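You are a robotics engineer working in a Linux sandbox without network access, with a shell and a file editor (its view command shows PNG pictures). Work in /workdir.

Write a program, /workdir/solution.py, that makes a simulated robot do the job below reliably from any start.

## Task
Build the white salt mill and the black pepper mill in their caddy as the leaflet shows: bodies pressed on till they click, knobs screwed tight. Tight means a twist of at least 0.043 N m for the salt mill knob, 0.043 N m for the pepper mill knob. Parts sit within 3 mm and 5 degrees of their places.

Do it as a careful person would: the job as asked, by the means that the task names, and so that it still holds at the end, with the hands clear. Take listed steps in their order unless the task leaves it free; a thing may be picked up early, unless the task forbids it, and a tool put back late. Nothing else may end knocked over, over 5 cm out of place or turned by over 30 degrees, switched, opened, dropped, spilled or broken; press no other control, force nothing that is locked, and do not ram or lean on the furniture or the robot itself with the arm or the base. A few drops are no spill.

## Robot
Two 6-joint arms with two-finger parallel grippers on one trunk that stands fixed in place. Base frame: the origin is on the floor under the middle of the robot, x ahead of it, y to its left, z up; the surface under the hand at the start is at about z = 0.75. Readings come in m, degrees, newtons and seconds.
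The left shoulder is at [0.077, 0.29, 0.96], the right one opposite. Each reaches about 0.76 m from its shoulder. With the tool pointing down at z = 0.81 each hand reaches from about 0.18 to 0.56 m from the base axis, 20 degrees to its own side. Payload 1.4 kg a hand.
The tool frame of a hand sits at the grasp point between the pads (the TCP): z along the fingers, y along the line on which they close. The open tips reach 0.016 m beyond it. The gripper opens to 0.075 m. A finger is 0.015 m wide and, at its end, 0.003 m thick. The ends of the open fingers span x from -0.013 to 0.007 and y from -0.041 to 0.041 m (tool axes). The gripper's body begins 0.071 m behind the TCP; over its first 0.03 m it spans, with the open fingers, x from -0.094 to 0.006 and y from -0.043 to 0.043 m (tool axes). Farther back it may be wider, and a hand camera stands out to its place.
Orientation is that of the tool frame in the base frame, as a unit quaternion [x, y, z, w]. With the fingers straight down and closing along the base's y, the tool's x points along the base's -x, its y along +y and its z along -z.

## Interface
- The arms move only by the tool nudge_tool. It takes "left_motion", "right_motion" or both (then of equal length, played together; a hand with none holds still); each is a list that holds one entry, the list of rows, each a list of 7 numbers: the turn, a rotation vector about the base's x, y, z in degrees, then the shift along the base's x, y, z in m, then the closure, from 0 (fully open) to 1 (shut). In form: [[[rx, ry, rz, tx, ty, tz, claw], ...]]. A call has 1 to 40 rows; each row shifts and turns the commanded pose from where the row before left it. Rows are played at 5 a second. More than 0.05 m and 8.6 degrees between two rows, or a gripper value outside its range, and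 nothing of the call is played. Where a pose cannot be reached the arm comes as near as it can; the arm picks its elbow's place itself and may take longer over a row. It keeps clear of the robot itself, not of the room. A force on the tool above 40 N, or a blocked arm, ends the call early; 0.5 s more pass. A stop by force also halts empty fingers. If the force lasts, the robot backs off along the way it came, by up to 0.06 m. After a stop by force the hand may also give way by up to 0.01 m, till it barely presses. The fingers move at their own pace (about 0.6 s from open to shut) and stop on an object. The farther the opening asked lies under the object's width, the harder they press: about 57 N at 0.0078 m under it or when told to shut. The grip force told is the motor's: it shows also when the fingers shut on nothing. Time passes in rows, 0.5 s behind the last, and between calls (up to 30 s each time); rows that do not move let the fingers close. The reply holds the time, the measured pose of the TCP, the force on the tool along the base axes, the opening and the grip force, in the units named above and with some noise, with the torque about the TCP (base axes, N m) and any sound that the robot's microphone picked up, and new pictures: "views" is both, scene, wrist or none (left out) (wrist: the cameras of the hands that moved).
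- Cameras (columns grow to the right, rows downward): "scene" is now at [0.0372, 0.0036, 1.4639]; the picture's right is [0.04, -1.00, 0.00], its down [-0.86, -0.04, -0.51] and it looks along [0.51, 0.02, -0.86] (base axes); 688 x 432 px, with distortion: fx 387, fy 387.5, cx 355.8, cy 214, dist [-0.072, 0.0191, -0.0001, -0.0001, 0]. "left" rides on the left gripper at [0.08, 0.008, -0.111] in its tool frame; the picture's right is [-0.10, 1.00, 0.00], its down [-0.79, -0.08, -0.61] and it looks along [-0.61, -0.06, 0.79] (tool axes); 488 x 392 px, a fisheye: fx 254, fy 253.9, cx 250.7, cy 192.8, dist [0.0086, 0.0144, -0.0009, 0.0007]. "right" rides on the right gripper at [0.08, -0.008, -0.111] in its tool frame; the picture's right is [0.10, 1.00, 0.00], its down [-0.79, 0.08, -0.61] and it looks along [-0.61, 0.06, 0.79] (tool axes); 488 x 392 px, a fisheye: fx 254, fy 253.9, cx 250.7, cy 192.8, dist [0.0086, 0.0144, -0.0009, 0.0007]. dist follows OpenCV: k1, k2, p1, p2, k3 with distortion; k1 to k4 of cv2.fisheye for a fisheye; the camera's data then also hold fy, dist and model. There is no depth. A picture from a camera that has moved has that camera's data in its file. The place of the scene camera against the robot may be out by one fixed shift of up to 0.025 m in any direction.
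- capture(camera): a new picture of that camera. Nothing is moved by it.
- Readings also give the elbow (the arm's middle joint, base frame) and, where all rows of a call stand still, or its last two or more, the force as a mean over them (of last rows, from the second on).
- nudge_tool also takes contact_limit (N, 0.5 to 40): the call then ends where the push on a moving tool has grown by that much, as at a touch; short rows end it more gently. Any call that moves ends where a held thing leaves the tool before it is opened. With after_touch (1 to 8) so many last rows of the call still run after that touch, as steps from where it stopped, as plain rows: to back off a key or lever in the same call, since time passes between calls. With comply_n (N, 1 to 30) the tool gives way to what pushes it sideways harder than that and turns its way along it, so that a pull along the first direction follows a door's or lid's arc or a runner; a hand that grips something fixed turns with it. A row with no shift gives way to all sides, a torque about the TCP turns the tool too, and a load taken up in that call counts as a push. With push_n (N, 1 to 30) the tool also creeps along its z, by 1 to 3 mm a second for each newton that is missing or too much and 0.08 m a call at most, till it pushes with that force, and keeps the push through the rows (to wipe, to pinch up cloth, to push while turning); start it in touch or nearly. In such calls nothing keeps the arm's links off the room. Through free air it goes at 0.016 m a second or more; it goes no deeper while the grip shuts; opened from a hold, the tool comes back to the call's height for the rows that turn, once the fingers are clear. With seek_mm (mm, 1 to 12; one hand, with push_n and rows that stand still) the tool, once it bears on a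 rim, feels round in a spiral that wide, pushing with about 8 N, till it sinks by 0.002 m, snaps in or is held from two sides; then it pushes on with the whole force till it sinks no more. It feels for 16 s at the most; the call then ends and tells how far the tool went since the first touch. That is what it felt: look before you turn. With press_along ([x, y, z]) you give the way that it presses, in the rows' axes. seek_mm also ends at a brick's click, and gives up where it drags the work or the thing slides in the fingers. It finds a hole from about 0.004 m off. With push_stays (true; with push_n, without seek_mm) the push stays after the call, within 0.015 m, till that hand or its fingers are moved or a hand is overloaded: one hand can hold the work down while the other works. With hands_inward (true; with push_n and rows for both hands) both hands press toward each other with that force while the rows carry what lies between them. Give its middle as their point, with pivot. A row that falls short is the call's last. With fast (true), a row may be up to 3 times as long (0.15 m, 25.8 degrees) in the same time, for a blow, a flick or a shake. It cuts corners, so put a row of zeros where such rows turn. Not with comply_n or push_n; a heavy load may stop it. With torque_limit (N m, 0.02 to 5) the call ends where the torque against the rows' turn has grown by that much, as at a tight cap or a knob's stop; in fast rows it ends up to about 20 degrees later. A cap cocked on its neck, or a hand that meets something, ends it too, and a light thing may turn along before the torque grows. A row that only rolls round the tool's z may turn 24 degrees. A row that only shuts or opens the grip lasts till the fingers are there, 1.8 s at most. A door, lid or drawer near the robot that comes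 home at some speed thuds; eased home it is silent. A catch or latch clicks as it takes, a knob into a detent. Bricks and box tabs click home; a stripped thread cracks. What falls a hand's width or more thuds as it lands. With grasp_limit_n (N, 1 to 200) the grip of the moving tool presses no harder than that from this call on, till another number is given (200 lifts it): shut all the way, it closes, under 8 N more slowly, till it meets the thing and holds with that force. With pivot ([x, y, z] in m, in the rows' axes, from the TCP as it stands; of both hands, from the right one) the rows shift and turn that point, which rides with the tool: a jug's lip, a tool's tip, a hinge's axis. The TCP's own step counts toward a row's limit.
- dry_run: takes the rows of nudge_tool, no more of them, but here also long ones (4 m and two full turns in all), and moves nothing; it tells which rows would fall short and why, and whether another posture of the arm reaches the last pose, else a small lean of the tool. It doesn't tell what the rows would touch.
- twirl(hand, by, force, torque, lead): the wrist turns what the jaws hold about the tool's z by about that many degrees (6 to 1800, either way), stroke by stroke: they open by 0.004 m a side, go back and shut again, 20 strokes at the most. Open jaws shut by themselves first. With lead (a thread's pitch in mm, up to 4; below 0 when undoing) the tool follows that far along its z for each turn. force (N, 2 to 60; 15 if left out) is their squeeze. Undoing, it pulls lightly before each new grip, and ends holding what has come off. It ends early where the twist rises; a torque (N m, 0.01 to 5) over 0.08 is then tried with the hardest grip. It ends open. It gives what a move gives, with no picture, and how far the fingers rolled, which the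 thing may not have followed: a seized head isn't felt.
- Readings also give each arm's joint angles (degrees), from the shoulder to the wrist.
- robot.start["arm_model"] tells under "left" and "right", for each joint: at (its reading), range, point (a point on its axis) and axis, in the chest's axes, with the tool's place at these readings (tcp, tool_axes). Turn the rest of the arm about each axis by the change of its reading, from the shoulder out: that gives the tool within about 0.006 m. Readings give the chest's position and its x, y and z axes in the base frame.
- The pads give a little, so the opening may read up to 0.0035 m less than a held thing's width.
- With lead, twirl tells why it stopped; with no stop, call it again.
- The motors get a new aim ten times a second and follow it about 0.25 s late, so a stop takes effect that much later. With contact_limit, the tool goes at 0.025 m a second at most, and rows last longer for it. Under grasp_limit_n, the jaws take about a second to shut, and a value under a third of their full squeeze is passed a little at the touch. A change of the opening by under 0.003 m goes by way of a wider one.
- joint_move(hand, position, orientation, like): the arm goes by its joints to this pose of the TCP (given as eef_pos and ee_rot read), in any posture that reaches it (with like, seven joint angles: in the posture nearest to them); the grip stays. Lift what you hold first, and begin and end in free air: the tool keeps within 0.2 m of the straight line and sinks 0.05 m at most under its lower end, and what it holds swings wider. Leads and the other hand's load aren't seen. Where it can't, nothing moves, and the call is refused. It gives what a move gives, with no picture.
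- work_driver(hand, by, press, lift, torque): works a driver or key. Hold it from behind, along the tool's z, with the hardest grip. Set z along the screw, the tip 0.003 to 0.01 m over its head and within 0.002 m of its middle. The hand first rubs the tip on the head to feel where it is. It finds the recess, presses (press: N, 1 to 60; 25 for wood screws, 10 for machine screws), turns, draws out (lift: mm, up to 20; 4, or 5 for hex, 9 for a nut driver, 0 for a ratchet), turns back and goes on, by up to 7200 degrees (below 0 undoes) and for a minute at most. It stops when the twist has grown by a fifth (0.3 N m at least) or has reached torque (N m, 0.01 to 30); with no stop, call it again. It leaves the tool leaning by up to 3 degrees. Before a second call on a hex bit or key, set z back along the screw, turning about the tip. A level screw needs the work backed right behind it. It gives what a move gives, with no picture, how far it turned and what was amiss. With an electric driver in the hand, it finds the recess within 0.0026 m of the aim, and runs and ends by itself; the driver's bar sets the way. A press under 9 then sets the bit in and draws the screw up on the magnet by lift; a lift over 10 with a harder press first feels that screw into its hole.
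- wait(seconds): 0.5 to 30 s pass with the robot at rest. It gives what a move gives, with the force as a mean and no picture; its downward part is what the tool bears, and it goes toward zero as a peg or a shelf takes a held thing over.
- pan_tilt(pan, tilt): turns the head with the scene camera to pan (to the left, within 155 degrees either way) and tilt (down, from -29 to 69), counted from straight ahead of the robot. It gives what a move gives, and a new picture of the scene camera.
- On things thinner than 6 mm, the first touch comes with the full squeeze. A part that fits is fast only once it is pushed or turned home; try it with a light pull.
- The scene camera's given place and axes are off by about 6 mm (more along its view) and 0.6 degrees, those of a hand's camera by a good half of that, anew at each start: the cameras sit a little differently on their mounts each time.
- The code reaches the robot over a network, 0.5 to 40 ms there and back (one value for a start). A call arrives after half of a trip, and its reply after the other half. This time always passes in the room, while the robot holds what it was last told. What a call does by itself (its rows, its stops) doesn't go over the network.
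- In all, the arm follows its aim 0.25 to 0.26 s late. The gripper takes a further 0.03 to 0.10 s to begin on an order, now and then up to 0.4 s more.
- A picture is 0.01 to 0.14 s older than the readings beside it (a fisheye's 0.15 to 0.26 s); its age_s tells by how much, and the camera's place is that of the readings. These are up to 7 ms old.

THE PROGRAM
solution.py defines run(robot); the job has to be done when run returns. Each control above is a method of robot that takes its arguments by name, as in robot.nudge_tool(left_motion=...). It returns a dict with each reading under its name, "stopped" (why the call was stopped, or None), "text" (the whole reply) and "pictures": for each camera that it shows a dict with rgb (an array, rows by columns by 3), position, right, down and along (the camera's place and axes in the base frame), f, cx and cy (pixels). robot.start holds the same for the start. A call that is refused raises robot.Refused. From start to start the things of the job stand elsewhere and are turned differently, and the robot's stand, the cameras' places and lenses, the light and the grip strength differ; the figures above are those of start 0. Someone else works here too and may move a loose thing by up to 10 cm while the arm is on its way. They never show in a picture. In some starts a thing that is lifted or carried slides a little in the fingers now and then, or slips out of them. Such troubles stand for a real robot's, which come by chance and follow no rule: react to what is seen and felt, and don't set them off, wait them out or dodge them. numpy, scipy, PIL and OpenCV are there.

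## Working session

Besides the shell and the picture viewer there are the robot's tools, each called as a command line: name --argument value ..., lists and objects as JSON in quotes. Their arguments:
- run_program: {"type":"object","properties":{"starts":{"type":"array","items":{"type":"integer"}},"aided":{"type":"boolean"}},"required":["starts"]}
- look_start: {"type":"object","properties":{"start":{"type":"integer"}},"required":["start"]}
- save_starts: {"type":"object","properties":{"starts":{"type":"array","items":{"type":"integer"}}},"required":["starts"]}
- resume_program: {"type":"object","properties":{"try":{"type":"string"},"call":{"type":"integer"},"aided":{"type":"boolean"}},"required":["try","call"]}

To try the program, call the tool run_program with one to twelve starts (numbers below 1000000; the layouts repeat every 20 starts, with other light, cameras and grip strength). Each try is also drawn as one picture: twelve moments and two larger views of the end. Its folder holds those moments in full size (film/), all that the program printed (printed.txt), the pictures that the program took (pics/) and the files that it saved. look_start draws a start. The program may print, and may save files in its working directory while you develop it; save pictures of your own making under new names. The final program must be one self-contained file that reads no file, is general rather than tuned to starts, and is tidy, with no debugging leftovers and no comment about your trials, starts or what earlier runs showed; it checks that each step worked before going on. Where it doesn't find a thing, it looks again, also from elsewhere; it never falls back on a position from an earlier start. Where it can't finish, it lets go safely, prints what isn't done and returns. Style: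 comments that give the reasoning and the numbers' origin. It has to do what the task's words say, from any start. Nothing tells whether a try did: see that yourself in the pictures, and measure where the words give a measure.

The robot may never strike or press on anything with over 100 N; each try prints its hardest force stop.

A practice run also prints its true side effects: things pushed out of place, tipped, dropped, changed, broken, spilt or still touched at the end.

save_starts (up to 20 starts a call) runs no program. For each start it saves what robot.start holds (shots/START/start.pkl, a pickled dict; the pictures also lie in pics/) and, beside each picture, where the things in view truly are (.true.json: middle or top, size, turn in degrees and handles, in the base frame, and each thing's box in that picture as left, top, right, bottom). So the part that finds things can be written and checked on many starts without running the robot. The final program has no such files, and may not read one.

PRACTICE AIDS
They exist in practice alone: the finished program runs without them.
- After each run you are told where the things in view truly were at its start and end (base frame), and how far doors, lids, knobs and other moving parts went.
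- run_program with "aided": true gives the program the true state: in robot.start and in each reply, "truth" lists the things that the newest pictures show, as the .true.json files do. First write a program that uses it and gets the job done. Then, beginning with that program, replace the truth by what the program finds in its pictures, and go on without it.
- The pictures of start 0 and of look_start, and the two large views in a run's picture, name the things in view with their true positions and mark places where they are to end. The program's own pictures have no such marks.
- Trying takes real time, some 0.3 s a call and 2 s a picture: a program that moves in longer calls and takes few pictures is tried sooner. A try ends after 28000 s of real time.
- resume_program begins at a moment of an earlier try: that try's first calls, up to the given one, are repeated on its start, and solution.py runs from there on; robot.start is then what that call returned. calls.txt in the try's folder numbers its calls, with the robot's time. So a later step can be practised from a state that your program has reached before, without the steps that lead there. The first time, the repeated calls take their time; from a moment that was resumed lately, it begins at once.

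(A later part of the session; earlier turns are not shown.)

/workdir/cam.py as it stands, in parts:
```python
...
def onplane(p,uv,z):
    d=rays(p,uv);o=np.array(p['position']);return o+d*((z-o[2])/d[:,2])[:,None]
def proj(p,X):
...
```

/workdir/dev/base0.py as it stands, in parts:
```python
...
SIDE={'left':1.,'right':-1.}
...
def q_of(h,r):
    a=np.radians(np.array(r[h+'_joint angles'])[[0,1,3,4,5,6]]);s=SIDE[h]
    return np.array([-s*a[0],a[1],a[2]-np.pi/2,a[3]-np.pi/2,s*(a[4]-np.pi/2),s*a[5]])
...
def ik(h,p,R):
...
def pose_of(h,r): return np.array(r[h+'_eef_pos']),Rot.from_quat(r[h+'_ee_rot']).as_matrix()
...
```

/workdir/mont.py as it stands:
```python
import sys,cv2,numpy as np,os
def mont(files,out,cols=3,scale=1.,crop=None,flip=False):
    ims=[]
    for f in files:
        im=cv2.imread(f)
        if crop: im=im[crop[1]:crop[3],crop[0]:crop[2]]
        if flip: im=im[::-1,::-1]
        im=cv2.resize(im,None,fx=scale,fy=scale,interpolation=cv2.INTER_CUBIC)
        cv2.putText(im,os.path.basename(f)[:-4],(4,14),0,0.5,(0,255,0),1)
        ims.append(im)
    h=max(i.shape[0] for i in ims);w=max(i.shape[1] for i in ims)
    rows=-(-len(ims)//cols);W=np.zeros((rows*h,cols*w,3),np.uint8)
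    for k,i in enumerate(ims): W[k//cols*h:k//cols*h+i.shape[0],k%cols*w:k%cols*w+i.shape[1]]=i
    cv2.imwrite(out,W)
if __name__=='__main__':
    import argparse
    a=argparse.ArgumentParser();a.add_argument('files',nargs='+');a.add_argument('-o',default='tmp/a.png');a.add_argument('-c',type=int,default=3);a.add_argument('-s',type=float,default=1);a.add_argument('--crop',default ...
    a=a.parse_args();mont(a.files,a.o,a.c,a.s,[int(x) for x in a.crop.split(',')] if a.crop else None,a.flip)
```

```bash
cd /workdir; cat > tmp/an1.py <<'E'
import sys;sys.path.insert(0,'dev')
from base0 import *
np.set_printoptions(precision=2)
L=pickle.load(open('runs/003_start3/log.pkl','rb'))
for i,(h,p,R,r) in enumerate(L[:12]):
    if h=='scene': continue
    print(i,h,r['time'],np.degrees(ik(h,p,R)),np.degrees(q_of(h,r)-ik(h,p,R)),[l for l in r['text'].split('\n') if 'reach' in l or 'stop' in l])
for st in(4,12):
  L=pickle.load(open(f'runs/003_start{st}/log.pkl','rb'))
  for i,(h,p,R,r) in enumerate(L):
    if h=='scene': continue
    if st==4: print(i,h,r['time'],np.degrees(ik(h,p,R)),np.degrees(ik(h,*pose_of(h,r))-ik(h,p,R)),np.degrees(q_of(h,r)-ik(h,p,R)),(pose_of(h,r)[0]-p)*1000,[l for l in r['text'].split('\n') if 'reach' in l or 'stop' in l])
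E
python3 tmp/an1.py
```

```text
0 left 1.6 [ 51.14   6.09   5.9  -11.99   0.    -1.14] [-19.44  -0.19   3.8   -0.71   0.8  -11.56] ['stops so far: 1', 'stopped in row 6 (left hand): the arm was blocked (forearm on something outside); the commanded pose is now the measured one']
1 right 3.6 [-51.14   6.09   5.9  -11.99  -0.     1.14] [ 0.44 -0.59  0.6  -0.71 -0.1   0.66] ['stops so far: 1']
3 left 9.2 [ -52.29   27.76  -13.26  -17.29   10.92 -104.45] [ 10.59   7.34 -10.34   2.29   0.68 -13.05] ['left hand out of reach, approached as far as the arm can: row 25 (row 25: joint 6 at its end (1 is at the shoulder); short by 0.016 m and 6.0 degrees)', 'stops so far: 1']
4 left 10.7 [-36.25  36.5  -27.71 -11.06  16.49 -97.94] [  7.45  15.1  -24.99   8.26   0.11 -12.36] ['left hand out of reach, approached as far as the arm can: row 5 (row 5: joint 4 at its end (1 is at the shoulder); short by 0.01 m and 2.0 degrees)', 'stops so far: 1']
5 left 13.0 [-13.01  30.43 -15.38 -13.79  15.55 -85.3 ] [  4.61  20.77 -31.32  11.19   1.55  -9.1 ] ['stops so far: 1']
6 left 14.4 [-19.17  27.65  -7.02 -16.9   29.09 -82.34] [  6.07  16.75 -23.28   5.9    0.51 -10.66] ['stops so far: 1']
7 left 15.3 [-16.17  29.45  -5.22 -15.1   32.09 -81.44] [  5.37  15.05 -23.78   5.5    0.91 -10.36] ['stops so far: 1']
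8 left 16.6 [-19.17  27.65  -7.02 -16.9   29.09 -82.34] [  6.27  16.75 -22.08   5.7    1.51 -10.16] ['stops so far: 1']
9 left 17.6 [-22.17  25.85  -8.82 -18.7   26.09 -83.24] [  6.57  16.25 -21.88   5.5    0.81 -10.36] ['stops so far: 1']
10 left 18.9 [-19.17  27.65  -7.02 -16.9   29.09 -82.34] [  5.67  14.65 -22.98   5.3    0.21 -10.56] ['stops so far: 1']
11 left 20.8 [-16.98  36.78 -26.78 -21.05 -15.67 -54.11] [  4.38  21.72 -36.82  19.65  11.37 -17.29] ['left hand out of reach, approached as far as the arm can: row 7 (row 7: joint 4 at its end (1 is at the shoulder); short by 0.02 m and 7.0 degrees)', 'stops so far: 1']
0 left 3.9 [ 51.14   6.09   5.9  -11.99   0.    -1.14] [-0.72  0.39  0.03 -0.62  0.67  0.52] [-0.64  0.31  0.1  -0.61  0.6   0.54] [ 3.   1.  -2.2] []
1 right 5.9 [-51.14   6.09   5.9  -11.99  -0.     1.14] [ 0.16 -0.6   0.89 -1.   -0.16  0.3 ] [ 0.24 -0.59  0.9  -1.01 -0.2   0.36] [ 0.2 -0.2 -1.5] []
3 left 12.6 [ -52.29   27.76  -13.26  -17.29   10.92 -104.45] [ 0.15 -0.95  0.89  0.1  -0.53  0.45] [ 0.09 -0.96  0.96  0.09 -0.42  0.55] [-2.99  3.4   1.63] []
4 left 14.5 [-36.25  36.5  -27.71 -11.06  16.49 -97.94] [-0.1  -1.31  1.48 -1.03 -0.64 -0.53] [-0.15 -1.4   1.61 -1.04 -0.59 -0.56] [-2.21 -1.44  2.03] []
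5 left 16.9 [-13.01  30.43 -15.38 -13.79  15.55 -85.3 ] [-0.49  0.83  0.07  0.22  0.38 -0.13] [-0.49  0.87 -0.02  0.29  0.35 -0.2 ] [-0.85 -2.26 -5.15] []
6 left 18.3 [-19.17  27.65  -7.02 -16.9   29.09 -82.34] [ 0.27  0.61 -0.29  0.5  -0.87 -0.67] [ 0.27  0.65 -0.28  0.5  -0.79 -0.56] [-0.69  0.14 -4.22] []
7 left 19.2 [-16.17  29.45  -5.22 -15.1   32.09 -81.44] [-0.16 -0.93 -0.23 -0.53 -0.6  -0.34] [-0.13 -0.95 -0.18 -0.5  -0.59 -0.36] [ 2.39 -3.01  4.79] []
8 left 20.6 [-19.17  27.65  -7.02 -16.9   29.09 -82.34] [0.32 0.67 0.67 0.33 0.5  0.02] [0.27 0.75 0.62 0.4  0.51 0.04] [-3.09  4.44 -5.62] []
9 left 21.6 [-22.17  25.85  -8.82 -18.7   26.09 -83.24] [0.29 0.66 1.05 0.33 0.57 0.28] [0.27 0.65 1.02 0.4  0.61 0.34] [-4.23  5.16 -7.66] []
10 left 23.0 [-19.17  27.65  -7.02 -16.9   29.09 -82.34] [-0.28 -0.88  0.03 -0.71 -0.47 -0.21] [-0.33 -0.85  0.02 -0.7  -0.39 -0.26] [ 1.81 -3.66  4.18] []
11 left 25.5 [-16.98  36.78 -26.78 -21.05 -15.67 -54.11] [-0.32 -1.06  1.11  0.34  0.72 -0.72] [-0.32 -1.08  1.18  0.35  0.67 -0.69] [-4.95  1.46  2.46] []
12 left 27.7 [-21.04  12.59   5.16 -45.53  -7.45 -13.82] [ 0.12  0.73 -0.12  0.13 -0.56 -0.61] [ 0.14  0.71 -0.16  0.23 -0.55 -0.58] [ 0.03 -0.39 -4.25] []
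13 left 29.4 [-30.84   2.21  13.52 -36.33  -1.15  -3.06] [ 0.37  0.78 -0.47 -0.9  -0.85 -0.79] [ 0.34  0.69 -0.42 -0.97 -0.75 -0.74] [ 5.36 -2.87 -1.04] []
14 left 32.2 [  6.38  22.62  -3.83 -29.21   3.25  17.11] [-0.25 -0.8   0.83 -0.74 -0.24 -0.36] [-0.28 -0.82  0.83 -0.69 -0.25 -0.31] [-0.27 -2.1   1.29] []
15 left 34.6 [-22.2   20.85  -1.94 -26.97   2.74  18.67] [ 0.32  0.97 -0.59 -0.63 -0.1  -0.78] [ 0.3   0.95 -0.56 -0.63 -0.14 -0.77] [ 5.43  0.29 -3.31] []
16 left 37.1 [-47.64  47.43 -44.9  -10.8    7.17  40.63] [ 0.35 -0.2  -0.59  0.23 -0.46 -0.55] [ 0.34 -0.33 -0.4   0.1  -0.37 -0.53] [1.91 0.6  4.21] []
17 left 40.3 [-19.68  -6.13  20.29 -24.26  13.2   52.04] [ 0.06  0.44 -0.2   0.45 -0.56 -0.73] [ 0.08  0.43 -0.19  0.46 -0.6  -0.74] [-1.67 -0.52 -1.05] []
18 left 42.1 [  4.88   0.69  14.87 -17.98   3.39  54.48] [-0.13 -0.32  0.27 -0.48  0.63 -0.21] [-0.08 -0.39  0.33 -0.52  0.61 -0.18] [ 0.5   1.4  -0.16] []
19 left 42.8 [  7.88   2.49  16.67 -16.18   6.39  55.38] [-0.33 -0.23 -0.9  -0.15 -0.25 -0.36] [-0.38 -0.29 -0.87 -0.22 -0.29 -0.38] [ 4.68 -1.38  4.36] []
20 left 44.0 [  4.88   0.69  14.87 -17.98   3.39  54.48] [0.12 1.03 0.47 0.64 0.66 0.41] [0.22 1.11 0.43 0.68 0.51 0.32] [-4.5   1.9  -6.26] []
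21 left 45.0 [  1.88  -1.11  13.07 -19.78   0.39  53.58] [0.2  0.71 0.66 0.69 0.62 0.29] [0.22 0.61 0.63 0.68 0.61 0.32] [-5.09  2.46 -6.41] []
22 left 46.4 [  4.88   0.69  14.87 -17.98   3.39  54.48] [-0.04 -0.42 -0.51 -0.43 -0.64 -0.28] [-0.08 -0.49 -0.47 -0.42 -0.69 -0.28] [ 3.9  -1.6   4.14] []
23 left 48.9 [ 24.95   5.75  30.98 -25.34 -32.16  69.26] [-0.15 -0.5  -0.6   1.13  0.79 -0.76] [-0.15 -0.55 -0.58  1.14  0.76 -0.66] [-2.11  0.39  3.07] []
24 left 51.5 [-18.05  13.94  15.26 -29.14 -29.04  89.87] [ 0.15 -0.81  0.77  0.71 -0.47 -0.42] [ 0.15 -0.84  0.84  0.64 -0.46 -0.37] [-5.66  1.66  2.05] []
25 left 53.9 [-40.34  46.31 -42.11  -7.42 -15.43 101.93] [ 0.32 -0.76 -0.02  0.03 -0.72 -0.74] [ 0.24 -0.61 -0.29  0.22 -0.77 -0.63] [0.25 0.68 7.31] []
26 left 55.4 [-29.19  45.81 -37.92 -12.72 -23.07 102.15] [-0.    0.05 -1.15  1.53  0.56 -0.26] [-0.01 -0.11 -0.98  1.32  0.57 -0.15] [-1.18  2.12  3.43] []
27 left 59.0 [-16.34  18.61  -1.24 -27.37   0.23   1.31] [-0.22  0.52 -0.32  0.78 -0.64  0.41] [-0.26  0.59 -0.46  0.87 -0.63  0.39] [-2.9 -2.8 -1.6] []
28 left 59.8 [-16.34  18.61  -1.24 -27.37   0.23   1.31] [-0.2   0.52 -0.33  0.8  -0.64  0.39] [-0.26  0.59 -0.46  0.87 -0.63  0.39] [-2.9 -2.7 -1.5] []
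29 left 60.5 [-16.09  18.86  -0.99 -27.12   0.48   1.56] [-0.48  0.37 -0.68  0.64 -0.33  0.13] [-0.41  0.44 -0.71  0.62 -0.38  0.24] [-0.82 -3.92  0.83] []
30 left 61.2 [-15.84  19.11  -0.74 -26.87   0.73   1.81] [-0.52  0.11 -0.26  0.36 -0.22 -0.02] [-0.56  0.19 -0.36  0.37 -0.13  0.09] [-1.4  -3.53  0.51] []
31 left 62.2 [-15.59  19.36  -0.49 -26.62   0.98   2.06] [-0.43 -0.03  0.28  0.18 -0.29 -0.15] [-0.41 -0.06  0.29  0.12 -0.28 -0.26] [-2.85 -2.63 -0.94] []
32 left 62.9 [-15.34  19.61  -0.24 -26.37   1.23   2.31] [-0.33 -0.34  0.08 -0.07 -0.56 -0.39] [-0.26 -0.41  0.14 -0.13 -0.63 -0.41] [-0.87 -3.22  1.56] []
33 left 63.7 [-15.09  19.86   0.01 -26.12   1.48   2.56] [-0.38 -0.51 -0.14 -0.02 -0.41 -0.4 ] [-0.31 -0.56 -0.11  0.02 -0.48 -0.46] [ 0.05 -3.29  3.42] []
34 left 64.4 [-14.84  20.11   0.26 -25.87   1.73   2.81] [-0.25 -0.9  -0.06 -0.44 -0.55 -0.34] [-0.26 -0.81 -0.16 -0.33 -0.53 -0.31] [ 1.7  -3.36  5.15] []
35 left 65.2 [-14.59  20.36   0.51 -25.62   1.98   3.06] [-0.32 -0.72 -0.28 -0.36 -0.22 -0.33] [-0.31 -0.76 -0.21 -0.38 -0.18 -0.36] [ 2.48 -3.01  5.03] []
36 left 65.9 [-14.34  20.61   0.76 -25.37   2.23   3.31] [-0.36 -0.79 -0.23 -0.5  -0.44 -0.31] [-0.36 -0.81 -0.16 -0.53 -0.43 -0.31] [ 2.69 -3.95  5.07] []
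37 left 66.8 [-14.59  20.36   0.51 -25.62   1.98   3.06] [-0.32 -0.54  0.06 -0.3  -0.18 -0.09] [-0.31 -0.56  0.09 -0.28 -0.18 -0.06] [ 0.58 -2.61  2.63] []
38 left 67.6 [-14.84  20.11   0.26 -25.87   1.73   2.81] [ 0.07 -0.3   0.25  0.01 -0.06  0.15] [ 0.14 -0.31  0.34 -0.03 -0.03  0.09] [-1.    0.44  0.65] []
39 left 68.3 [-15.09  19.86   0.01 -26.12   1.48   2.56] [ 0.16 -0.12  0.54  0.17  0.21  0.2 ] [ 0.19 -0.06  0.49  0.22  0.22  0.34] [-2.75  2.21 -1.48] []
40 left 69.1 [-15.34  19.61  -0.24 -26.37   1.23   2.31] [0.36 0.23 0.47 0.52 0.37 0.39] [0.34 0.19 0.54 0.37 0.37 0.29] [-3.57  3.98 -3.04] []
41 left 69.8 [-15.59  19.36  -0.49 -26.62   0.98   2.06] [0.51 0.37 0.68 0.54 0.43 0.4 ] [0.49 0.44 0.69 0.52 0.42 0.44] [-4.35  5.37 -4.74] []
42 left 70.6 [-15.84  19.11  -0.74 -26.87   0.73   1.81] [0.34 0.67 0.7  0.52 0.76 0.37] [0.34 0.59 0.74 0.47 0.67 0.39] [-4.4   5.37 -6.59] []
43 left 71.3 [-16.09  18.86  -0.99 -27.12   0.48   1.56] [0.36 0.81 0.74 0.56 0.64 0.51] [0.39 0.74 0.79 0.52 0.72 0.54] [-4.82  5.18 -7.67] []
44 left 72.0 [-16.34  18.61  -1.24 -27.37   0.23   1.31] [0.41 0.36 0.66 0.27 0.51 0.03] [0.44 0.39 0.64 0.27 0.47 0.09] [-3.   5.  -4.9] []
45 left 72.8 [-16.59  18.36  -1.49 -27.62  -0.02   1.06] [0.28 0.48 0.5  0.48 0.77 0.3 ] [0.29 0.44 0.59 0.42 0.72 0.34] [-3.15  4.83 -4.96] []
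46 left 73.5 [-16.84  18.11  -1.74 -27.87  -0.27   0.81] [0.35 0.49 0.67 0.28 0.56 0.41] [0.34 0.59 0.54 0.37 0.57 0.49] [-3.05  4.57 -5.87] []
47 left 74.3 [-17.09  17.86  -1.99 -28.12  -0.52   0.56] [0.24 0.78 0.75 0.51 0.61 0.47] [0.29 0.84 0.69 0.52 0.62 0.44] [-4.53  4.42 -8.01] []
48 left 75.2 [-17.34  17.61  -2.24 -28.37  -0.77   0.31] [0.32 0.73 0.64 0.44 0.54 0.43] [0.34 0.79 0.54 0.47 0.57 0.49] [-3.56  4.48 -7.3 ] []
49 left 76.0 [-17.59  17.36  -2.49 -28.62  -1.02   0.06] [0.26 0.86 0.41 0.68 0.53 0.31] [0.29 0.84 0.49 0.62 0.52 0.34] [-3.56  4.24 -7.12] []
50 left 76.7 [-17.84  17.11  -2.74 -28.87  -1.27  -0.19] [-0.01  0.67  0.82  0.5   0.84  0.62] [0.04 0.79 0.74 0.57 0.67 0.59] [-4.82  3.51 -7.98] []
51 left 77.5 [-18.09  16.86  -2.99 -29.12  -1.52  -0.44] [0.24 0.58 0.64 0.4  0.64 0.54] [0.29 0.54 0.69 0.42 0.62 0.54] [-3.24  4.19 -6.68] []
52 left 78.2 [-18.34  16.61  -3.24 -29.37  -1.77  -0.69] [0.32 0.56 0.9  0.26 0.5  0.41] [0.34 0.59 0.74 0.37 0.47 0.39] [-3.62  4.58 -7.82] []
53 left 78.9 [-18.09  16.86  -2.99 -29.12  -1.52  -0.44] [0.09 0.32 0.63 0.04 0.36 0.13] [0.09 0.44 0.49 0.12 0.32 0.14] [-2.24  2.29 -4.98] []
54 left 79.7 [-17.84  17.11  -2.74 -28.87  -1.27  -0.19] [-0.03  0.13  0.21 -0.07  0.22 -0.02] [ 0.04  0.09  0.24 -0.03  0.17 -0.11] [-0.42  0.61 -1.78] []
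55 left 80.6 [-17.59  17.36  -2.49 -28.62  -1.02   0.06] [-0.1  -0.08 -0.09  0.02 -0.11 -0.33] [-0.11 -0.06 -0.01 -0.08 -0.18 -0.36] [ 0.04 -0.76  0.88] []
56 left 81.4 [-17.34  17.61  -2.24 -28.37  -0.77   0.31] [-0.35 -0.23 -0.43 -0.1  -0.24 -0.35] [-0.26 -0.31 -0.26 -0.23 -0.23 -0.41] [ 1.34 -3.22  3.4 ] []
57 left 82.1 [-17.09  17.86  -1.99 -28.12  -0.52   0.56] [-0.27 -0.51 -0.42 -0.2  -0.34 -0.48] [-0.21 -0.56 -0.31 -0.38 -0.38 -0.56] [ 1.87 -2.98  4.99] []
58 left 82.9 [-16.84  18.11  -1.74 -27.87  -0.27   0.81] [-0.29 -0.73 -0.28 -0.39 -0.41 -0.28] [-0.36 -0.71 -0.26 -0.33 -0.33 -0.31] [ 1.95 -3.53  5.63] []
59 left 83.6 [-16.59  18.36  -1.49 -27.62  -0.02   1.06] [-0.34 -0.74 -0.3  -0.37 -0.43 -0.4 ] [-0.31 -0.76 -0.21 -0.48 -0.48 -0.46] [ 1.95 -3.77  5.74] []
60 left 84.3 [-16.34  18.61  -1.24 -27.37   0.23   1.31] [-0.29 -0.61 -0.32 -0.26 -0.48 -0.38] [-0.36 -0.71 -0.26 -0.33 -0.43 -0.31] [ 1.7 -3.5  5. ] []
61 left 85.1 [-16.09  18.86  -0.99 -27.12   0.48   1.56] [-0.14 -0.78 -0.14 -0.44 -0.73 -0.55] [-0.11 -0.76 -0.11 -0.48 -0.68 -0.56] [ 1.78 -3.22  5.13] []
62 left 85.8 [-15.84  19.11  -0.74 -26.87   0.73   1.81] [-0.11 -0.53 -0.29 -0.51 -0.51 -0.43] [-0.16 -0.51 -0.36 -0.43 -0.43 -0.41] [ 3.   -2.73  4.31] []
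63 left 99.8 [ 51.14   6.09   5.9  -11.99   0.    -1.14] [-0.89  0.6   0.02 -0.82  0.67  0.68] [-0.94  0.61 -0.   -0.81  0.7   0.74] [ 4.3  1.2 -3.2] []
64 right 106.0 [  31.17   46.12  -31.33  -25.19   33.62 -108.34] [-0.14 -0.51  0.33  0.52 -0.54  0.41] [-0.17 -0.52  0.43  0.39 -0.52  0.34] [-0.99 -3.24  1.02] []
65 right 111.2 [-35.08  -4.49  32.71 -27.06  26.45 -87.42] [ 0.36  0.54 -0.29 -0.54  0.61 -0.36] [ 0.38  0.59 -0.31 -0.54  0.55 -0.38] [3.95 0.76 0.3 ] []
66 right 114.4 [ 16.98  18.37  17.04 -32.29  35.77 -84.67] [ 0.01 -0.59  0.08  1.12 -0.43 -0.25] [ 0.02 -0.67  0.26  0.99 -0.47 -0.33] [-3.21 -1.78  2.12] []
67 right 115.8 [ 11.42  15.57  14.98 -21.97  26.   -71.01] [ 0.54  0.99  0.02 -0.2   0.42 -0.49] [ 0.48  0.93  0.02 -0.23  0.5  -0.49] [-1.04  3.62 -4.04] []
68 right 116.7 [ 14.42  17.37  16.78 -20.17  29.   -70.11] [-0.04 -0.57 -0.62 -0.65 -0.28 -0.34] [-0.02 -0.57 -0.58 -0.63 -0.3  -0.39] [5.62 0.67 3.2 ] []
69 right 118.0 [ 11.42  15.57  14.98 -21.97  26.   -71.01] [0.37 0.89 0.31 0.68 0.4  0.04] [0.38 0.93 0.22 0.67 0.4  0.01] [-5.24  1.72 -3.84] []
70 right 119.0 [  8.42  13.77  13.18 -23.77  23.   -71.91] [0.3  0.81 0.47 0.64 0.58 0.32] [0.28 0.83 0.52 0.67 0.6  0.31] [-5.78  2.02 -4.39] []
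71 right 120.3 [ 11.42  15.57  14.98 -21.97  26.   -71.01] [-0.43 -0.93 -0.31 -0.67 -0.43 -0.29] [-0.42 -0.87 -0.38 -0.63 -0.4  -0.19] [ 5.56 -2.08  4.16] []
72 right 124.3 [ 35.58  41.15 -32.41 -37.68  -5.71 -10.21] [-0.26 -0.48 -0.36  1.05  0.6  -0.44] [-0.28 -0.55 -0.09  0.78  0.61 -0.39] [-2.13 -1.86  4.78] []
73 right 126.2 [ 44.46  50.37 -49.46 -11.79  -1.6   -8.29] [-0.22  0.19 -1.53  0.4  -0.41 -0.15] [-0.26  0.13 -1.54  0.39 -0.3  -0.11] [4.3  0.18 5.14] []
74 right 130.4 [ -7.84   8.19  14.77 -28.01   0.03   0.37] [ 0.57  0.94 -1.17  1.22 -0.58 -0.43] [ 0.54  0.81 -0.97  1.11 -0.53 -0.37] [0.48 1.39 0.78] []
75 right 131.9 [-11.44   2.38  20.6  -43.53   5.31  13.86] [ 0.21  0.86 -0.98  1.3  -0.54 -0.31] [ 0.24  0.92 -1.    1.33 -0.51 -0.26] [-1.01  0.07 -0.61] []
76 right 135.1 [ 28.35  33.83 -27.74 -21.27   4.56  16.33] [-0.16 -0.97  0.75 -0.77  0.69 -0.33] [-0.15 -1.03  0.84 -0.83  0.64 -0.33] [-0.23  1.02  3.92] []
77 right 138.1 [ -5.95  19.95  -5.43 -19.47   2.72  28.67] [ 0.34  0.94 -0.66 -0.48  0.42 -0.33] [ 0.35  0.95 -0.77 -0.43  0.38 -0.27] [ 5.18  2.96 -2.86] []
78 right 140.2 [ 21.82  13.72  -1.54 -22.22   9.42  42.74] [ 0.16  0.84 -0.55  0.81 -0.48 -0.73] [ 0.18  0.78 -0.56  0.82 -0.52 -0.74] [-1.19 -0.55 -2.38] []
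79 right 142.2 [ 24.42   9.33   9.56 -23.84  17.98  74.34] [-0.22  0.77 -0.67  0.91 -0.42 -0.28] [-0.22  0.67 -0.56  0.84 -0.38 -0.34] [ 0.03 -2.63 -1.25] []
80 right 143.1 [ 27.42  11.13  11.36 -22.04  20.98  75.24] [-0.06 -0.78 -0.69 -0.23 -0.56 -0.45] [-0.02 -0.83 -0.66 -0.26 -0.58 -0.54] [4.69 0.27 6.6 ] []
81 right 144.5 [ 24.42   9.33   9.56 -23.84  17.98  74.34] [ 0.43  0.72  0.88  0.52  0.42 -0.03] [0.38 0.77 0.84 0.54 0.42 0.06] [-7.57  0.57 -7.65] []
82 right 145.4 [ 21.42   7.53   7.76 -25.64  14.98  73.44] [0.35 0.86 0.45 0.72 0.43 0.06] [0.28 0.97 0.34 0.84 0.42 0.06] [-5.82  1.28 -7.25] []
83 right 146.8 [ 24.42   9.33   9.56 -23.84  17.98  74.34] [ 0.08 -0.55 -0.97 -0.3  -0.66 -0.25] [ 0.08 -0.63 -0.86 -0.36 -0.58 -0.24] [5.73 0.97 7.35] []
84 right 148.9 [ 43.8   24.43 -12.1  -11.41 -10.37  84.89] [-0.18 -0.5   0.21 -0.4   0.49 -0.33] [-0.2  -0.53  0.2  -0.39  0.47 -0.39] [-0.03  0.24  1.55] []
85 right 150.9 [ 29.75  34.55 -20.7  -16.95 -27.33  96.71] [ 0.41 -0.65  0.29  1.12  0.67 -0.5 ] [ 0.35 -0.75  0.4   1.05  0.73 -0.51] [-6.31  1.67  1.72] []
86 right 152.3 [ 32.35  31.95  -4.97 -31.44 -35.97  97.57] [-0.17  1.18 -0.7   0.91  0.73 -0.39] [-0.15  1.25 -0.73  0.84  0.77 -0.37] [-0.81 -0.4  -7.08] []
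87 right 153.6 [ 29.35  29.29  -2.6  -35.82 -43.45 103.17] [ 0.31  1.29 -0.76  1.03  0.52 -0.43] [ 0.25  1.31 -0.8   1.12  0.55 -0.47] [-0.8   3.1  -7.45] []
88 right 158.0 [ 16.34  18.61  -1.24 -27.37  -0.23  -1.31] [ 0.28  1.29 -0.77 -0.49 -0.61  0.35] [ 0.26  1.29 -0.76 -0.53 -0.67  0.31] [ 5.2  1.2 -4.2] []
89 right 161.6 [-51.14   6.09   5.9  -11.99  -0.     1.14] [ 0.7   1.06 -0.72 -0.49 -0.31 -0.75] [ 0.74  1.11 -0.7  -0.51 -0.3  -0.74] [ 5.7 -2.5 -2.2] []
```

View /workdir/runs/003_start3/film.png

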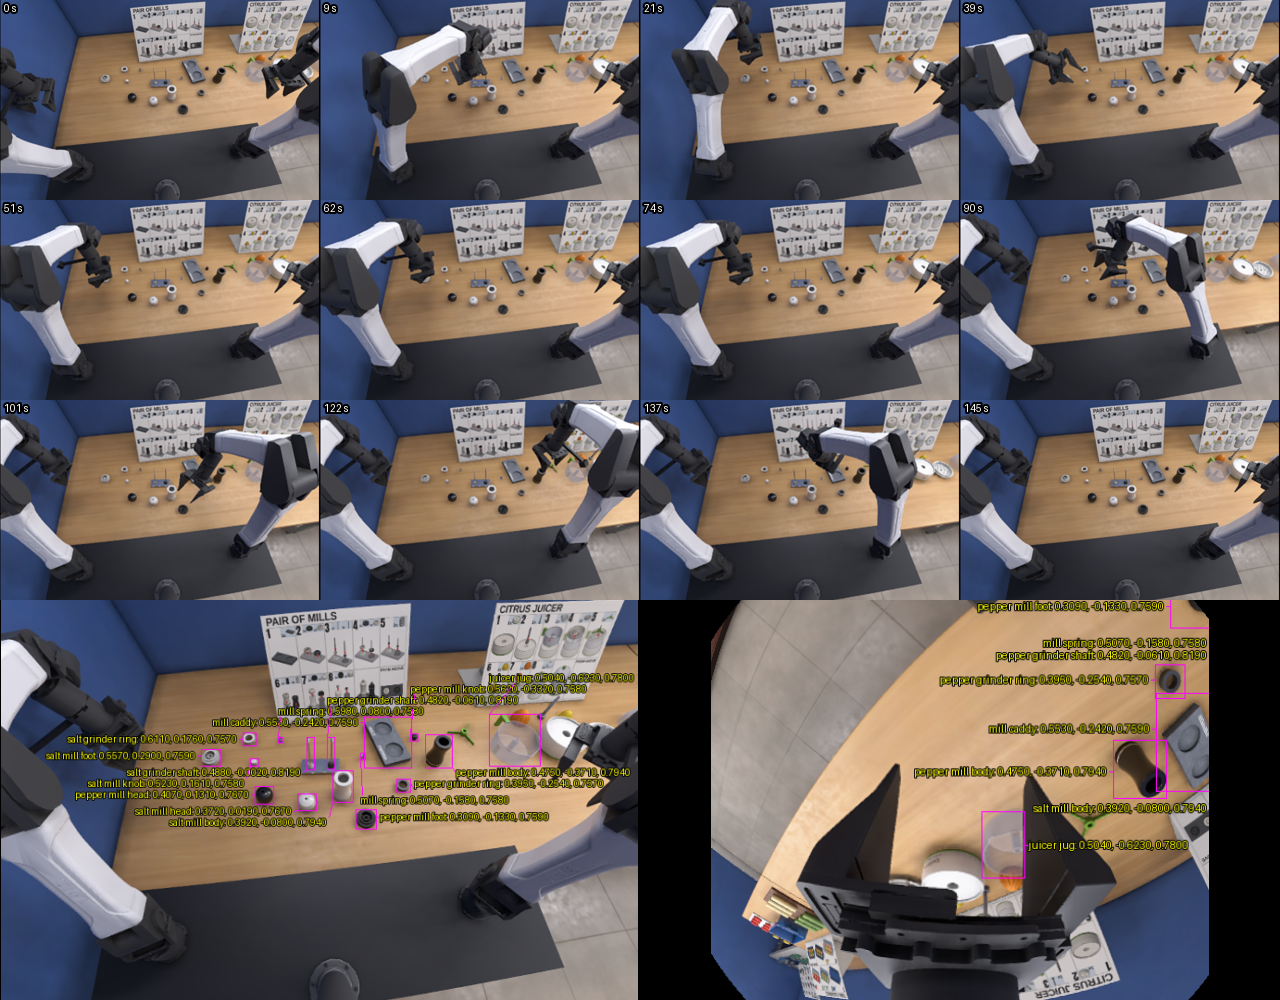

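```bash
cd /workdir; cd runs/003_start4/pics; ls | grep png | tr '\n' ' '; python3 ../../../mont.py $(ls *_left.png | sed -n 2,17p) -c 4 -o ../../../tmp/b.png
```

```text
000_left.png 000_right.png 000_scene.png 004_scene.png 005_left.png 007_left.png 008_left.png 009_left.png 012_left.png 014_left.png 015_left.png 017_left.png 018_left.png 019_left.png 021_left.png 022_left.png 023_left.png 025_left.png 027_left.png 029_left.png 031_left.png 032_left.png 034_left.png 035_left.png 084_right.png 086_right.png 087_right.png 089_right.png 091_right.png 093_right.png 094_right.png 096_right.png 097_right.png 098_right.png 100_right.png 101_right.png 102_right.png 104_right.png 106_right.png 108_right.png 109_right.png 111_right.png 112_right.png 113_right.png 
```

View /workdir/tmp/b.png

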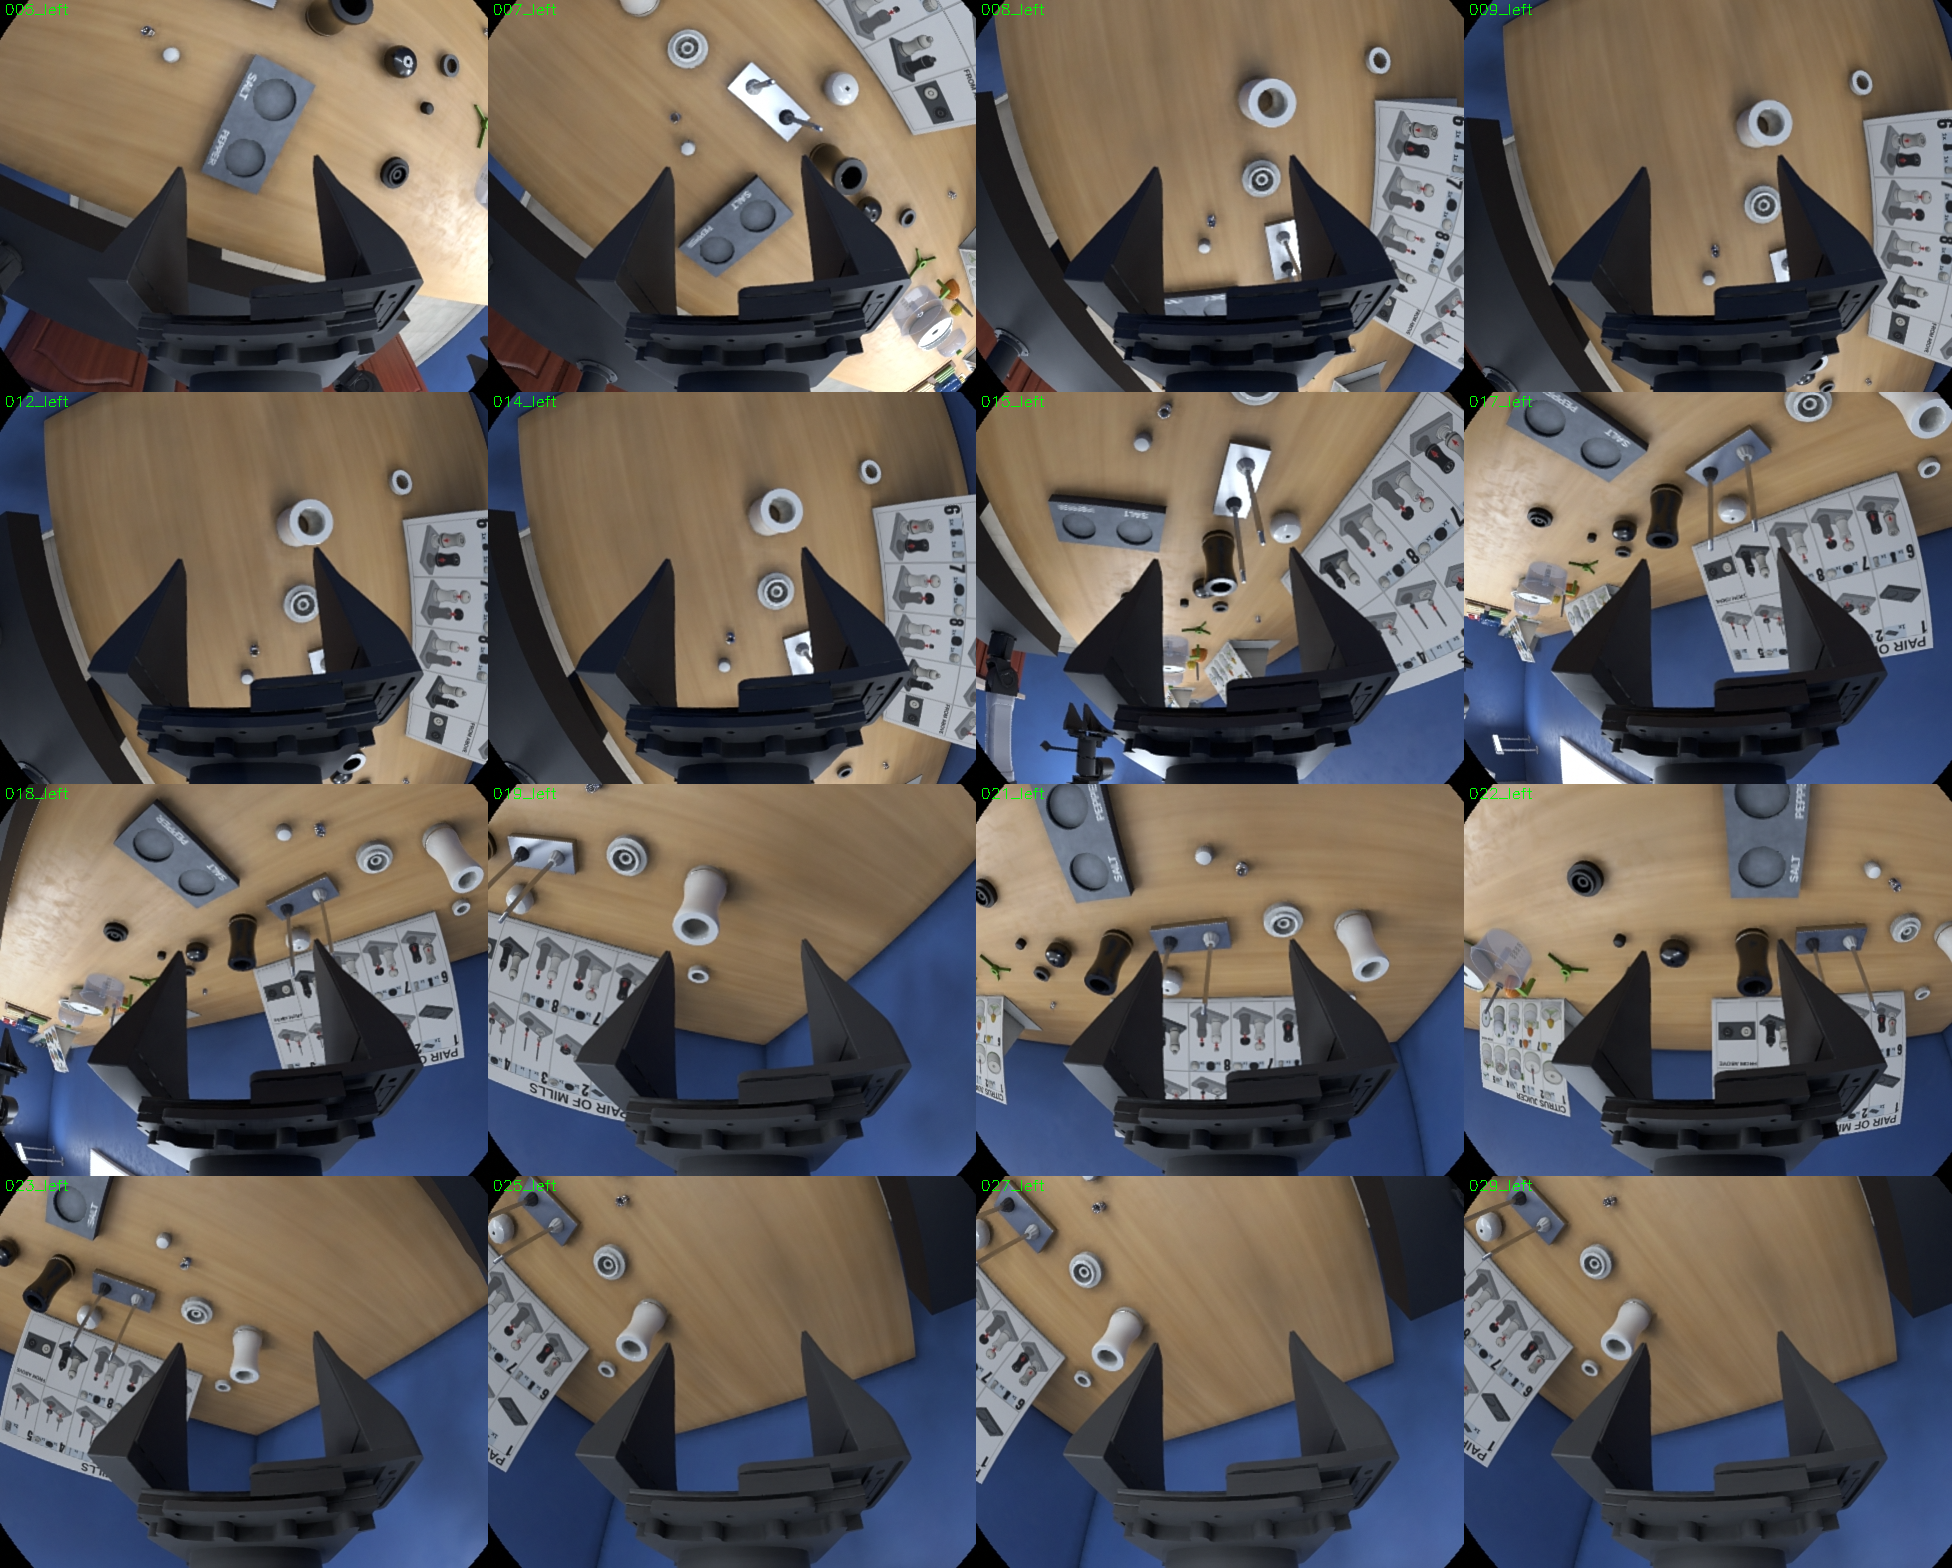

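```bash
cd /workdir; cat > dev/vis0.py <<'E'
import numpy as np, cv2
from scipy.spatial.transform import Rotation as Rot
from scipy.interpolate import PchipInterpolator
TABLE=0.75
def unit(v): return v/np.maximum(np.linalg.norm(v,axis=-1,keepdims=True),1e-12)
class View:
    def __init__(s,pic):
        s.pic=pic;s.rgb=pic['rgb'];s.fish=pic['model']=='fisheye'
        s.K=np.array([[pic['f'],0,pic['cx']],[0,pic['fy'],pic['cy']],[0,0,1.]]);s.k=np.array(pic['dist'],float)
        s.p=np.array(pic['position'],float);s.R=Rot.from_matrix(np.array([pic['right'],pic['down'],pic['along']]).T).as_matrix()
        s.img=cv2.GaussianBlur(s.rgb.astype(np.float32),(0,0),0.6);s.h,s.w=s.rgb.shape[:2]
        s.free=np.ones((s.h,s.w),bool)
    def proj(s,X):
        c=(np.reshape(X,(-1,3))-s.p)@s.R;k=s.k
        if s.fish:
            r=np.hypot(c[:,0],c[:,1])+1e-12;t=np.arctan2(r,c[:,2]);t2=t*t
            m=t*(1+t2*(k[0]+t2*(k[1]+t2*(k[2]+t2*k[3]))))/r;x,y=c[:,0]*m,c[:,1]*m
        else:
            z=np.maximum(c[:,2],1e-3);x,y=c[:,0]/z,c[:,1]/z;r2=np.minimum(x*x+y*y,4);m=1+r2*(k[0]+r2*(k[1]+r2*k[4]))
            x,y=x*m+2*k[2]*x*y+k[3]*(r2+2*x*x),y*m+k[2]*(r2+2*y*y)+2*k[3]*x*y
        return np.c_[s.K[0,0]*x+s.K[0,2],s.K[1,1]*y+s.K[1,2]]
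    def rays(s,uv):
        uv=np.asarray(uv,float).reshape(-1,1,2)
        n=(cv2.fisheye.undistortPoints(uv,s.K,s.k) if s.fish else cv2.undistortPoints(uv,s.K,s.k)).reshape(-1,2)
        return unit(np.c_[n,np.ones(len(n))]@s.R.T)
    def onplane(s,uv,z):
        d=s.rays(uv);return s.p+d*((z-s.p[2])/d[:,2])[:,None]
    def usable(s,uv,m=3):
        i=np.round(uv).astype(int);ok=(i[:,0]>=m)&(i[:,0]<s.w-m)&(i[:,1]>=m)&(i[:,1]<s.h-m)
        ok[ok]=s.free[i[ok,1],i[ok,0]];return ok
    def sample(s,uv,img=None):
        uv=uv.astype(np.float32)
        return cv2.remap(s.img if img is None else img,uv[...,0],uv[...,1],cv2.INTER_CUBIC,borderMode=cv2.BORDER_REPLICATE)
PHI=np.linspace(0,2*np.pi,96,endpoint=False);RING=np.c_[np.cos(PHI),np.sin(PHI),0*PHI];ROUND=np.c_[-np.sin(PHI),np.cos(PHI),0*PHI];UP=np.array([0,0,1.])
class Turned:
    """walls: list of smooth runs [(r,z)..] mm; bore: [(r,z)..]; rims [(r,z)]"""
    def __init__(s,walls,rims,bore=()):
        s.rims=np.array(rims,float).reshape(-1,2)/1000;s.bore=np.array(bore,float).reshape(-1,2)/1000
        runs=[]
        for w in walls:
            w=np.array(w,float)/1000;t=np.r_[0,np.cumsum(np.linalg.norm(np.diff(w,axis=0),axis=1))]
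            f=PchipInterpolator(t,w);u=np.linspace(0,t[-1],max(3,int(t[-1]/0.0007)));d=unit(f(u,1))
            runs.append(np.c_[f(u),d[:,1],-d[:,0]])
        s.runs=runs;s.wall=np.vstack(runs);s.r=s.wall[:,0].max();s.h=s.wall[:,1].max()
    def inside(s,X,m=2e-4):
        r=np.hypot(X[...,0],X[...,1]);z=X[...,2]
        ok=(z>m)&(z<s.h-m)&(r<np.interp(z,s.wall[:,1],s.wall[:,0])-m)
        return ok&(r>np.interp(z,s.bore[:,1],s.bore[:,0])+m) if len(s.bore) else ok
    def edges(s,C):
        X=[RING*r+UP*z for r,z in s.rims];T=[ROUND]*len(X);tag=[np.full(96,i) for i in range(len(X))]
        rho,fc=np.hypot(C[0],C[1])+1e-9,np.arctan2(C[1],C[0])
        for w in s.runs:
            need=w[:,0]-w[:,3]*(C[2]-w[:,1])/np.maximum(w[:,2],1e-3)
            ok=np.abs(need)<rho;a=np.arccos(need[ok]/rho);W=[w[ok],w[ok]];A=[fc+a,fc-a]
            f=rho*np.cos(PHI-fc)[:,None]-need;j,i=np.nonzero(f[:,:-1]*f[:,1:]<0)
            u=(f[j,i]/(f[j,i]-f[j,i+1]))[:,None];W.append(w[i]*(1-u)+w[i+1]*u);A.append(PHI[j])
            W=np.vstack(W);A=np.concatenate(A);e=np.c_[np.cos(A),np.sin(A),0*A]
            P=e*W[:,:1]+UP*W[:,1:2];X.append(P);T.append(unit(np.cross(e*W[:,2:3]+UP*W[:,3:4],C-P)));tag.append(np.full(len(P),-1))
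        return np.vstack(X),np.vstack(T),np.concatenate(tag)
class Slab:
    def __init__(s,size,wells=(),well=(0,0)):
        s.half=np.array(size[:2])/2000;s.h=size[2]/1000;s.r=np.hypot(*s.half);s.wells=np.array(wells,float).reshape(-1,2)/1000;s.wr,s.wd=np.array(well)/1000
        X=[];T=[];tag=[];c=[np.r_[s.half*k,0] for k in((1,1),(-1,1),(-1,-1),(1,-1))]
        for i in range(4):
            for j,(a,b) in enumerate(((c[i]+UP*s.h,c[i-1]+UP*s.h),(c[i],c[i-1]),(c[i],c[i]+UP*s.h))):
                n=int(np.linalg.norm(b-a)/.002);X.append(a+(b-a)*np.linspace(0,1,n+4)[2:-2,None]);T.append(np.tile(unit(b-a),(n,1)));tag.append(np.full(n,j))
        for w in s.wells:
            X.append(RING*s.wr+[*w,s.h]);T.append(ROUND);tag.append(np.full(96,3))
            X.append(RING*s.wr+[*w,s.h-s.wd]);T.append(ROUND);tag.append(np.full(96,4))
        s.all=np.vstack(X),np.vstack(T),np.concatenate(tag)
    def inside(s,X,m=2e-4):
        ok=(np.abs(X[...,:2])<s.half-m).all(-1)&(X[...,2]>m)&(X[...,2]<s.h-m)
        for w in s.wells: ok&=(np.linalg.norm(X[...,:2]-w,axis=-1)>s.wr+m)|(X[...,2]<s.h-s.wd-m)
        return ok
    def edges(s,C): return s.all
SHAPES={
 'foot':Turned([[(26,0),(26,12)],[(19,12),(19,19)]],[(26,0),(26,12),(19,19),(15.5,19)],[(0,3),(15.5,3.1),(15.5,19)]),
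 'ring':Turned([[(18.5,0),(18.5,14)]],[(18.5,0),(18.5,14),(11.5,14)],[(11.5,0),(11.5,14)]),
 'knob':Turned([[(10,0),(10,12),(9.5,15),(7.5,17)]],[(10,0)]),
 'spring':Turned([[(6.5,0),(6.5,16)]],[(6.5,0),(6.5,16)]),
 'head':Turned([[(21,0),(23.3,6),(24,13),(22.5,21),(18,28),(13,32),(8,34)]],[(21,0)]),
 'body':Turned([[(26,0),(25,15),(21,36),(19,52),(20,70),(22,88)]],[(26,0),(22,88),(14,88)],[(14,0),(14,88)]),
 'shaft':Turned([[(3,0),(3,10)],[(11,10),(7,24)],[(3,24),(3,122)],[(2.5,122),(2.5,134)]],[(11,10),(2.5,134)]),
 'caddy':Slab((168,84,18),[(-39,5),(39,5)],(27,6)),
 'holder':Slab((110,48,12)),
}
class Thing:
    def __init__(s,kind,p,R=np.eye(3),name=None):
        s.kind=kind;s.p=np.array(p,float);s.R=np.array(R);s.name=name or kind
    @property
    def shape(s): return SHAPES[s.kind]
    def local(s,X): return (X-s.p)@s.R
def hidden(X,C,things):
    out=np.zeros(len(X),bool);d=C-X;far=np.linalg.norm(d,axis=1);d=d/far[:,None]
    for t in things:
        sh=t.shape;x=t.local(X);e=d@t.R
        a=e[:,0]**2+e[:,1]**2+1e-12;b=(x[:,0]*e[:,0]+x[:,1]*e[:,1])/a;c=b*b-(x[:,0]**2+x[:,1]**2-sh.r**2)/a
        w=np.sqrt(np.maximum(c,0));ez=np.where(np.abs(e[:,2])<1e-6,1e-6,e[:,2]);z0,z1=-x[:,2]/ez,(sh.h-x[:,2])/ez
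        lo=np.maximum(np.maximum(-b-w,np.minimum(z0,z1)),5e-4);hi=np.minimum(np.minimum(-b+w,np.maximum(z0,z1)),far)
        k=np.nonzero((hi>lo)&~out)[0]
        if len(k):
            u=lo[k,None]+(hi-lo)[k,None]*np.linspace(0,1,28)**1.5
            out[k]=sh.inside(x[k,None]+u[...,None]*e[k,None]).any(1)
    return out
def outline(v,t,things,gap=2.0):
    X,T,tag=t.shape.edges(t.local(v.p));W=X@t.R.T+t.p;uv=v.proj(W)
    k=np.nonzero(v.usable(uv))[0]
    cell=np.floor(uv[k]/gap).astype(int);k=k[np.unique(cell[:,0]*4096+cell[:,1],return_index=True)[1]]
    k=k[~hidden(W[k],v.p,things)]
    X,W,uv,tag=X[k],W[k],uv[k],tag[k];d=unit(v.proj(W+T[k]@t.R.T*1e-5)-uv)
    return X,W,uv,np.c_[-d[:,1],d[:,0]],tag
def find_edges(v,uv,n,reach):
    """offset along n of the strongest nearby colour step, and its strength"""
    if not len(uv): return np.zeros(0),np.zeros(0)
    u=np.arange(-reach-1.5,reach+1.51,0.5);c=v.sample(uv[:,None]+u[:,None]*n[:,None])
    g=np.linalg.norm(c[:,2:]-c[:,:-2],axis=2);u=u[2:-2];m=g[:,1:-1]
    peak=(m>=g[:,:-2])&(m>g[:,2:]);sc=np.where(peak,np.sqrt(m)*np.exp(-.5*(u/(reach*.8))**2),0)
    j=sc.argmax(1);i=np.arange(len(j));a,b,c=g[i,j],g[i,j+1],g[i,j+2]
    return u[j]+0.25*np.clip((a-c)/np.minimum(a-2*b+c,-1e-6),-1,1),np.where(sc[i,j]>0,b,0)
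def slope(v,W,uv,n):
    return np.stack([((v.proj(W+e*1e-5)-uv)*n).sum(1) for e in np.eye(3)],1)*1e5
def draw(v,things,scale=2,only=None):
    im=cv2.resize(v.rgb[...,::-1],None,fx=scale,fy=scale,interpolation=cv2.INTER_CUBIC)
    for t in only or things:
        for q in outline(v,t,things,gap=max(.5,4/scale))[2]:
            x,y=np.round((q+.5)*scale-.5).astype(int);im[y,x]=(0,255,0)
    return im
def from_truth(T):
    out=[]
    for t in T:
        k=t['name'].split()[-1]
        if k in SHAPES: out.append(Thing(k,[*t['centre'][:2],t['foot_top_z'][0]],Rot.from_euler('z',t['yaw'],degrees=True).as_matrix(),t['name']))
    return out
E
cat > tmp/g.py <<'E'
import sys;sys.path.insert(0,'dev')
from base0 import *
from vis0 import *
L=pickle.load(open('runs/003_start4/log.pkl','rb'))
for h in SIDE:
    I=np.array([r['pictures'][h]['rgb'] for hh,p,R,r in L if hh==h and h in r.get('pictures',{})]).astype(float)
    im=np.percentile(I,75,axis=0)
    im=cv2.resize((255*(im/255)**.6).astype(np.uint8)[...,::-1],None,fx=3,fy=3,interpolation=cv2.INTER_CUBIC)
    for x in range(0,488,20): cv2.line(im,(x*3+1,0),(x*3+1,1176),(0,255,0) if x%100 else (0,0,255),1)
    for y in range(0,392,20): cv2.line(im,(0,y*3+1),(1464,y*3+1),(0,255,0) if y%100 else (0,0,255),1)
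    cv2.imwrite(f'tmp/grip_{h}.png',im)
    r=[r for hh,p,R,r in L if hh==h and h in r.get('pictures',{})]
    for x in r[:4]:
        v=View(x['pictures'][h]);P,R=pose_of(h,x);print(h,R.T@(v.p-P),(R.T@v.R).T.ravel())
E
python3 tmp/g.py
```

```text
left [ 0.0802  0.0077 -0.1112] [-0.098   0.9952  0.0004 -0.7887 -0.0775 -0.6099 -0.6069 -0.0601  0.7925]
left [ 0.0805  0.0076 -0.1113] [-0.0988  0.9951 -0.0008 -0.788  -0.0787 -0.6106 -0.6077 -0.0597  0.7919]
left [ 0.0807  0.0078 -0.1112] [-0.0978  0.9952 -0.0014 -0.7872 -0.0782 -0.6117 -0.6089 -0.0587  0.7911]
left [ 0.0807  0.0078 -0.1112] [-0.0969  0.9953 -0.001  -0.7885 -0.0774 -0.6101 -0.6073 -0.0584  0.7923]
right [ 0.0799 -0.0068 -0.112 ] [ 0.0974  0.9952 -0.0026 -0.7871  0.0754 -0.6122 -0.6091  0.0617  0.7907]
right [ 0.0807 -0.0065 -0.1114] [ 0.0974  0.9952 -0.0014 -0.7876  0.0762 -0.6114 -0.6084  0.0607  0.7913]
right [ 0.0799 -0.0073 -0.1118] [ 0.098   0.9952 -0.0025 -0.7864  0.0758 -0.613  -0.6099  0.0621  0.7901]
right [ 0.0794 -0.0071 -0.1123] [ 0.0967  0.9953 -0.0023 -0.7872  0.0751 -0.6121 -0.6091  0.061   0.7908]
```

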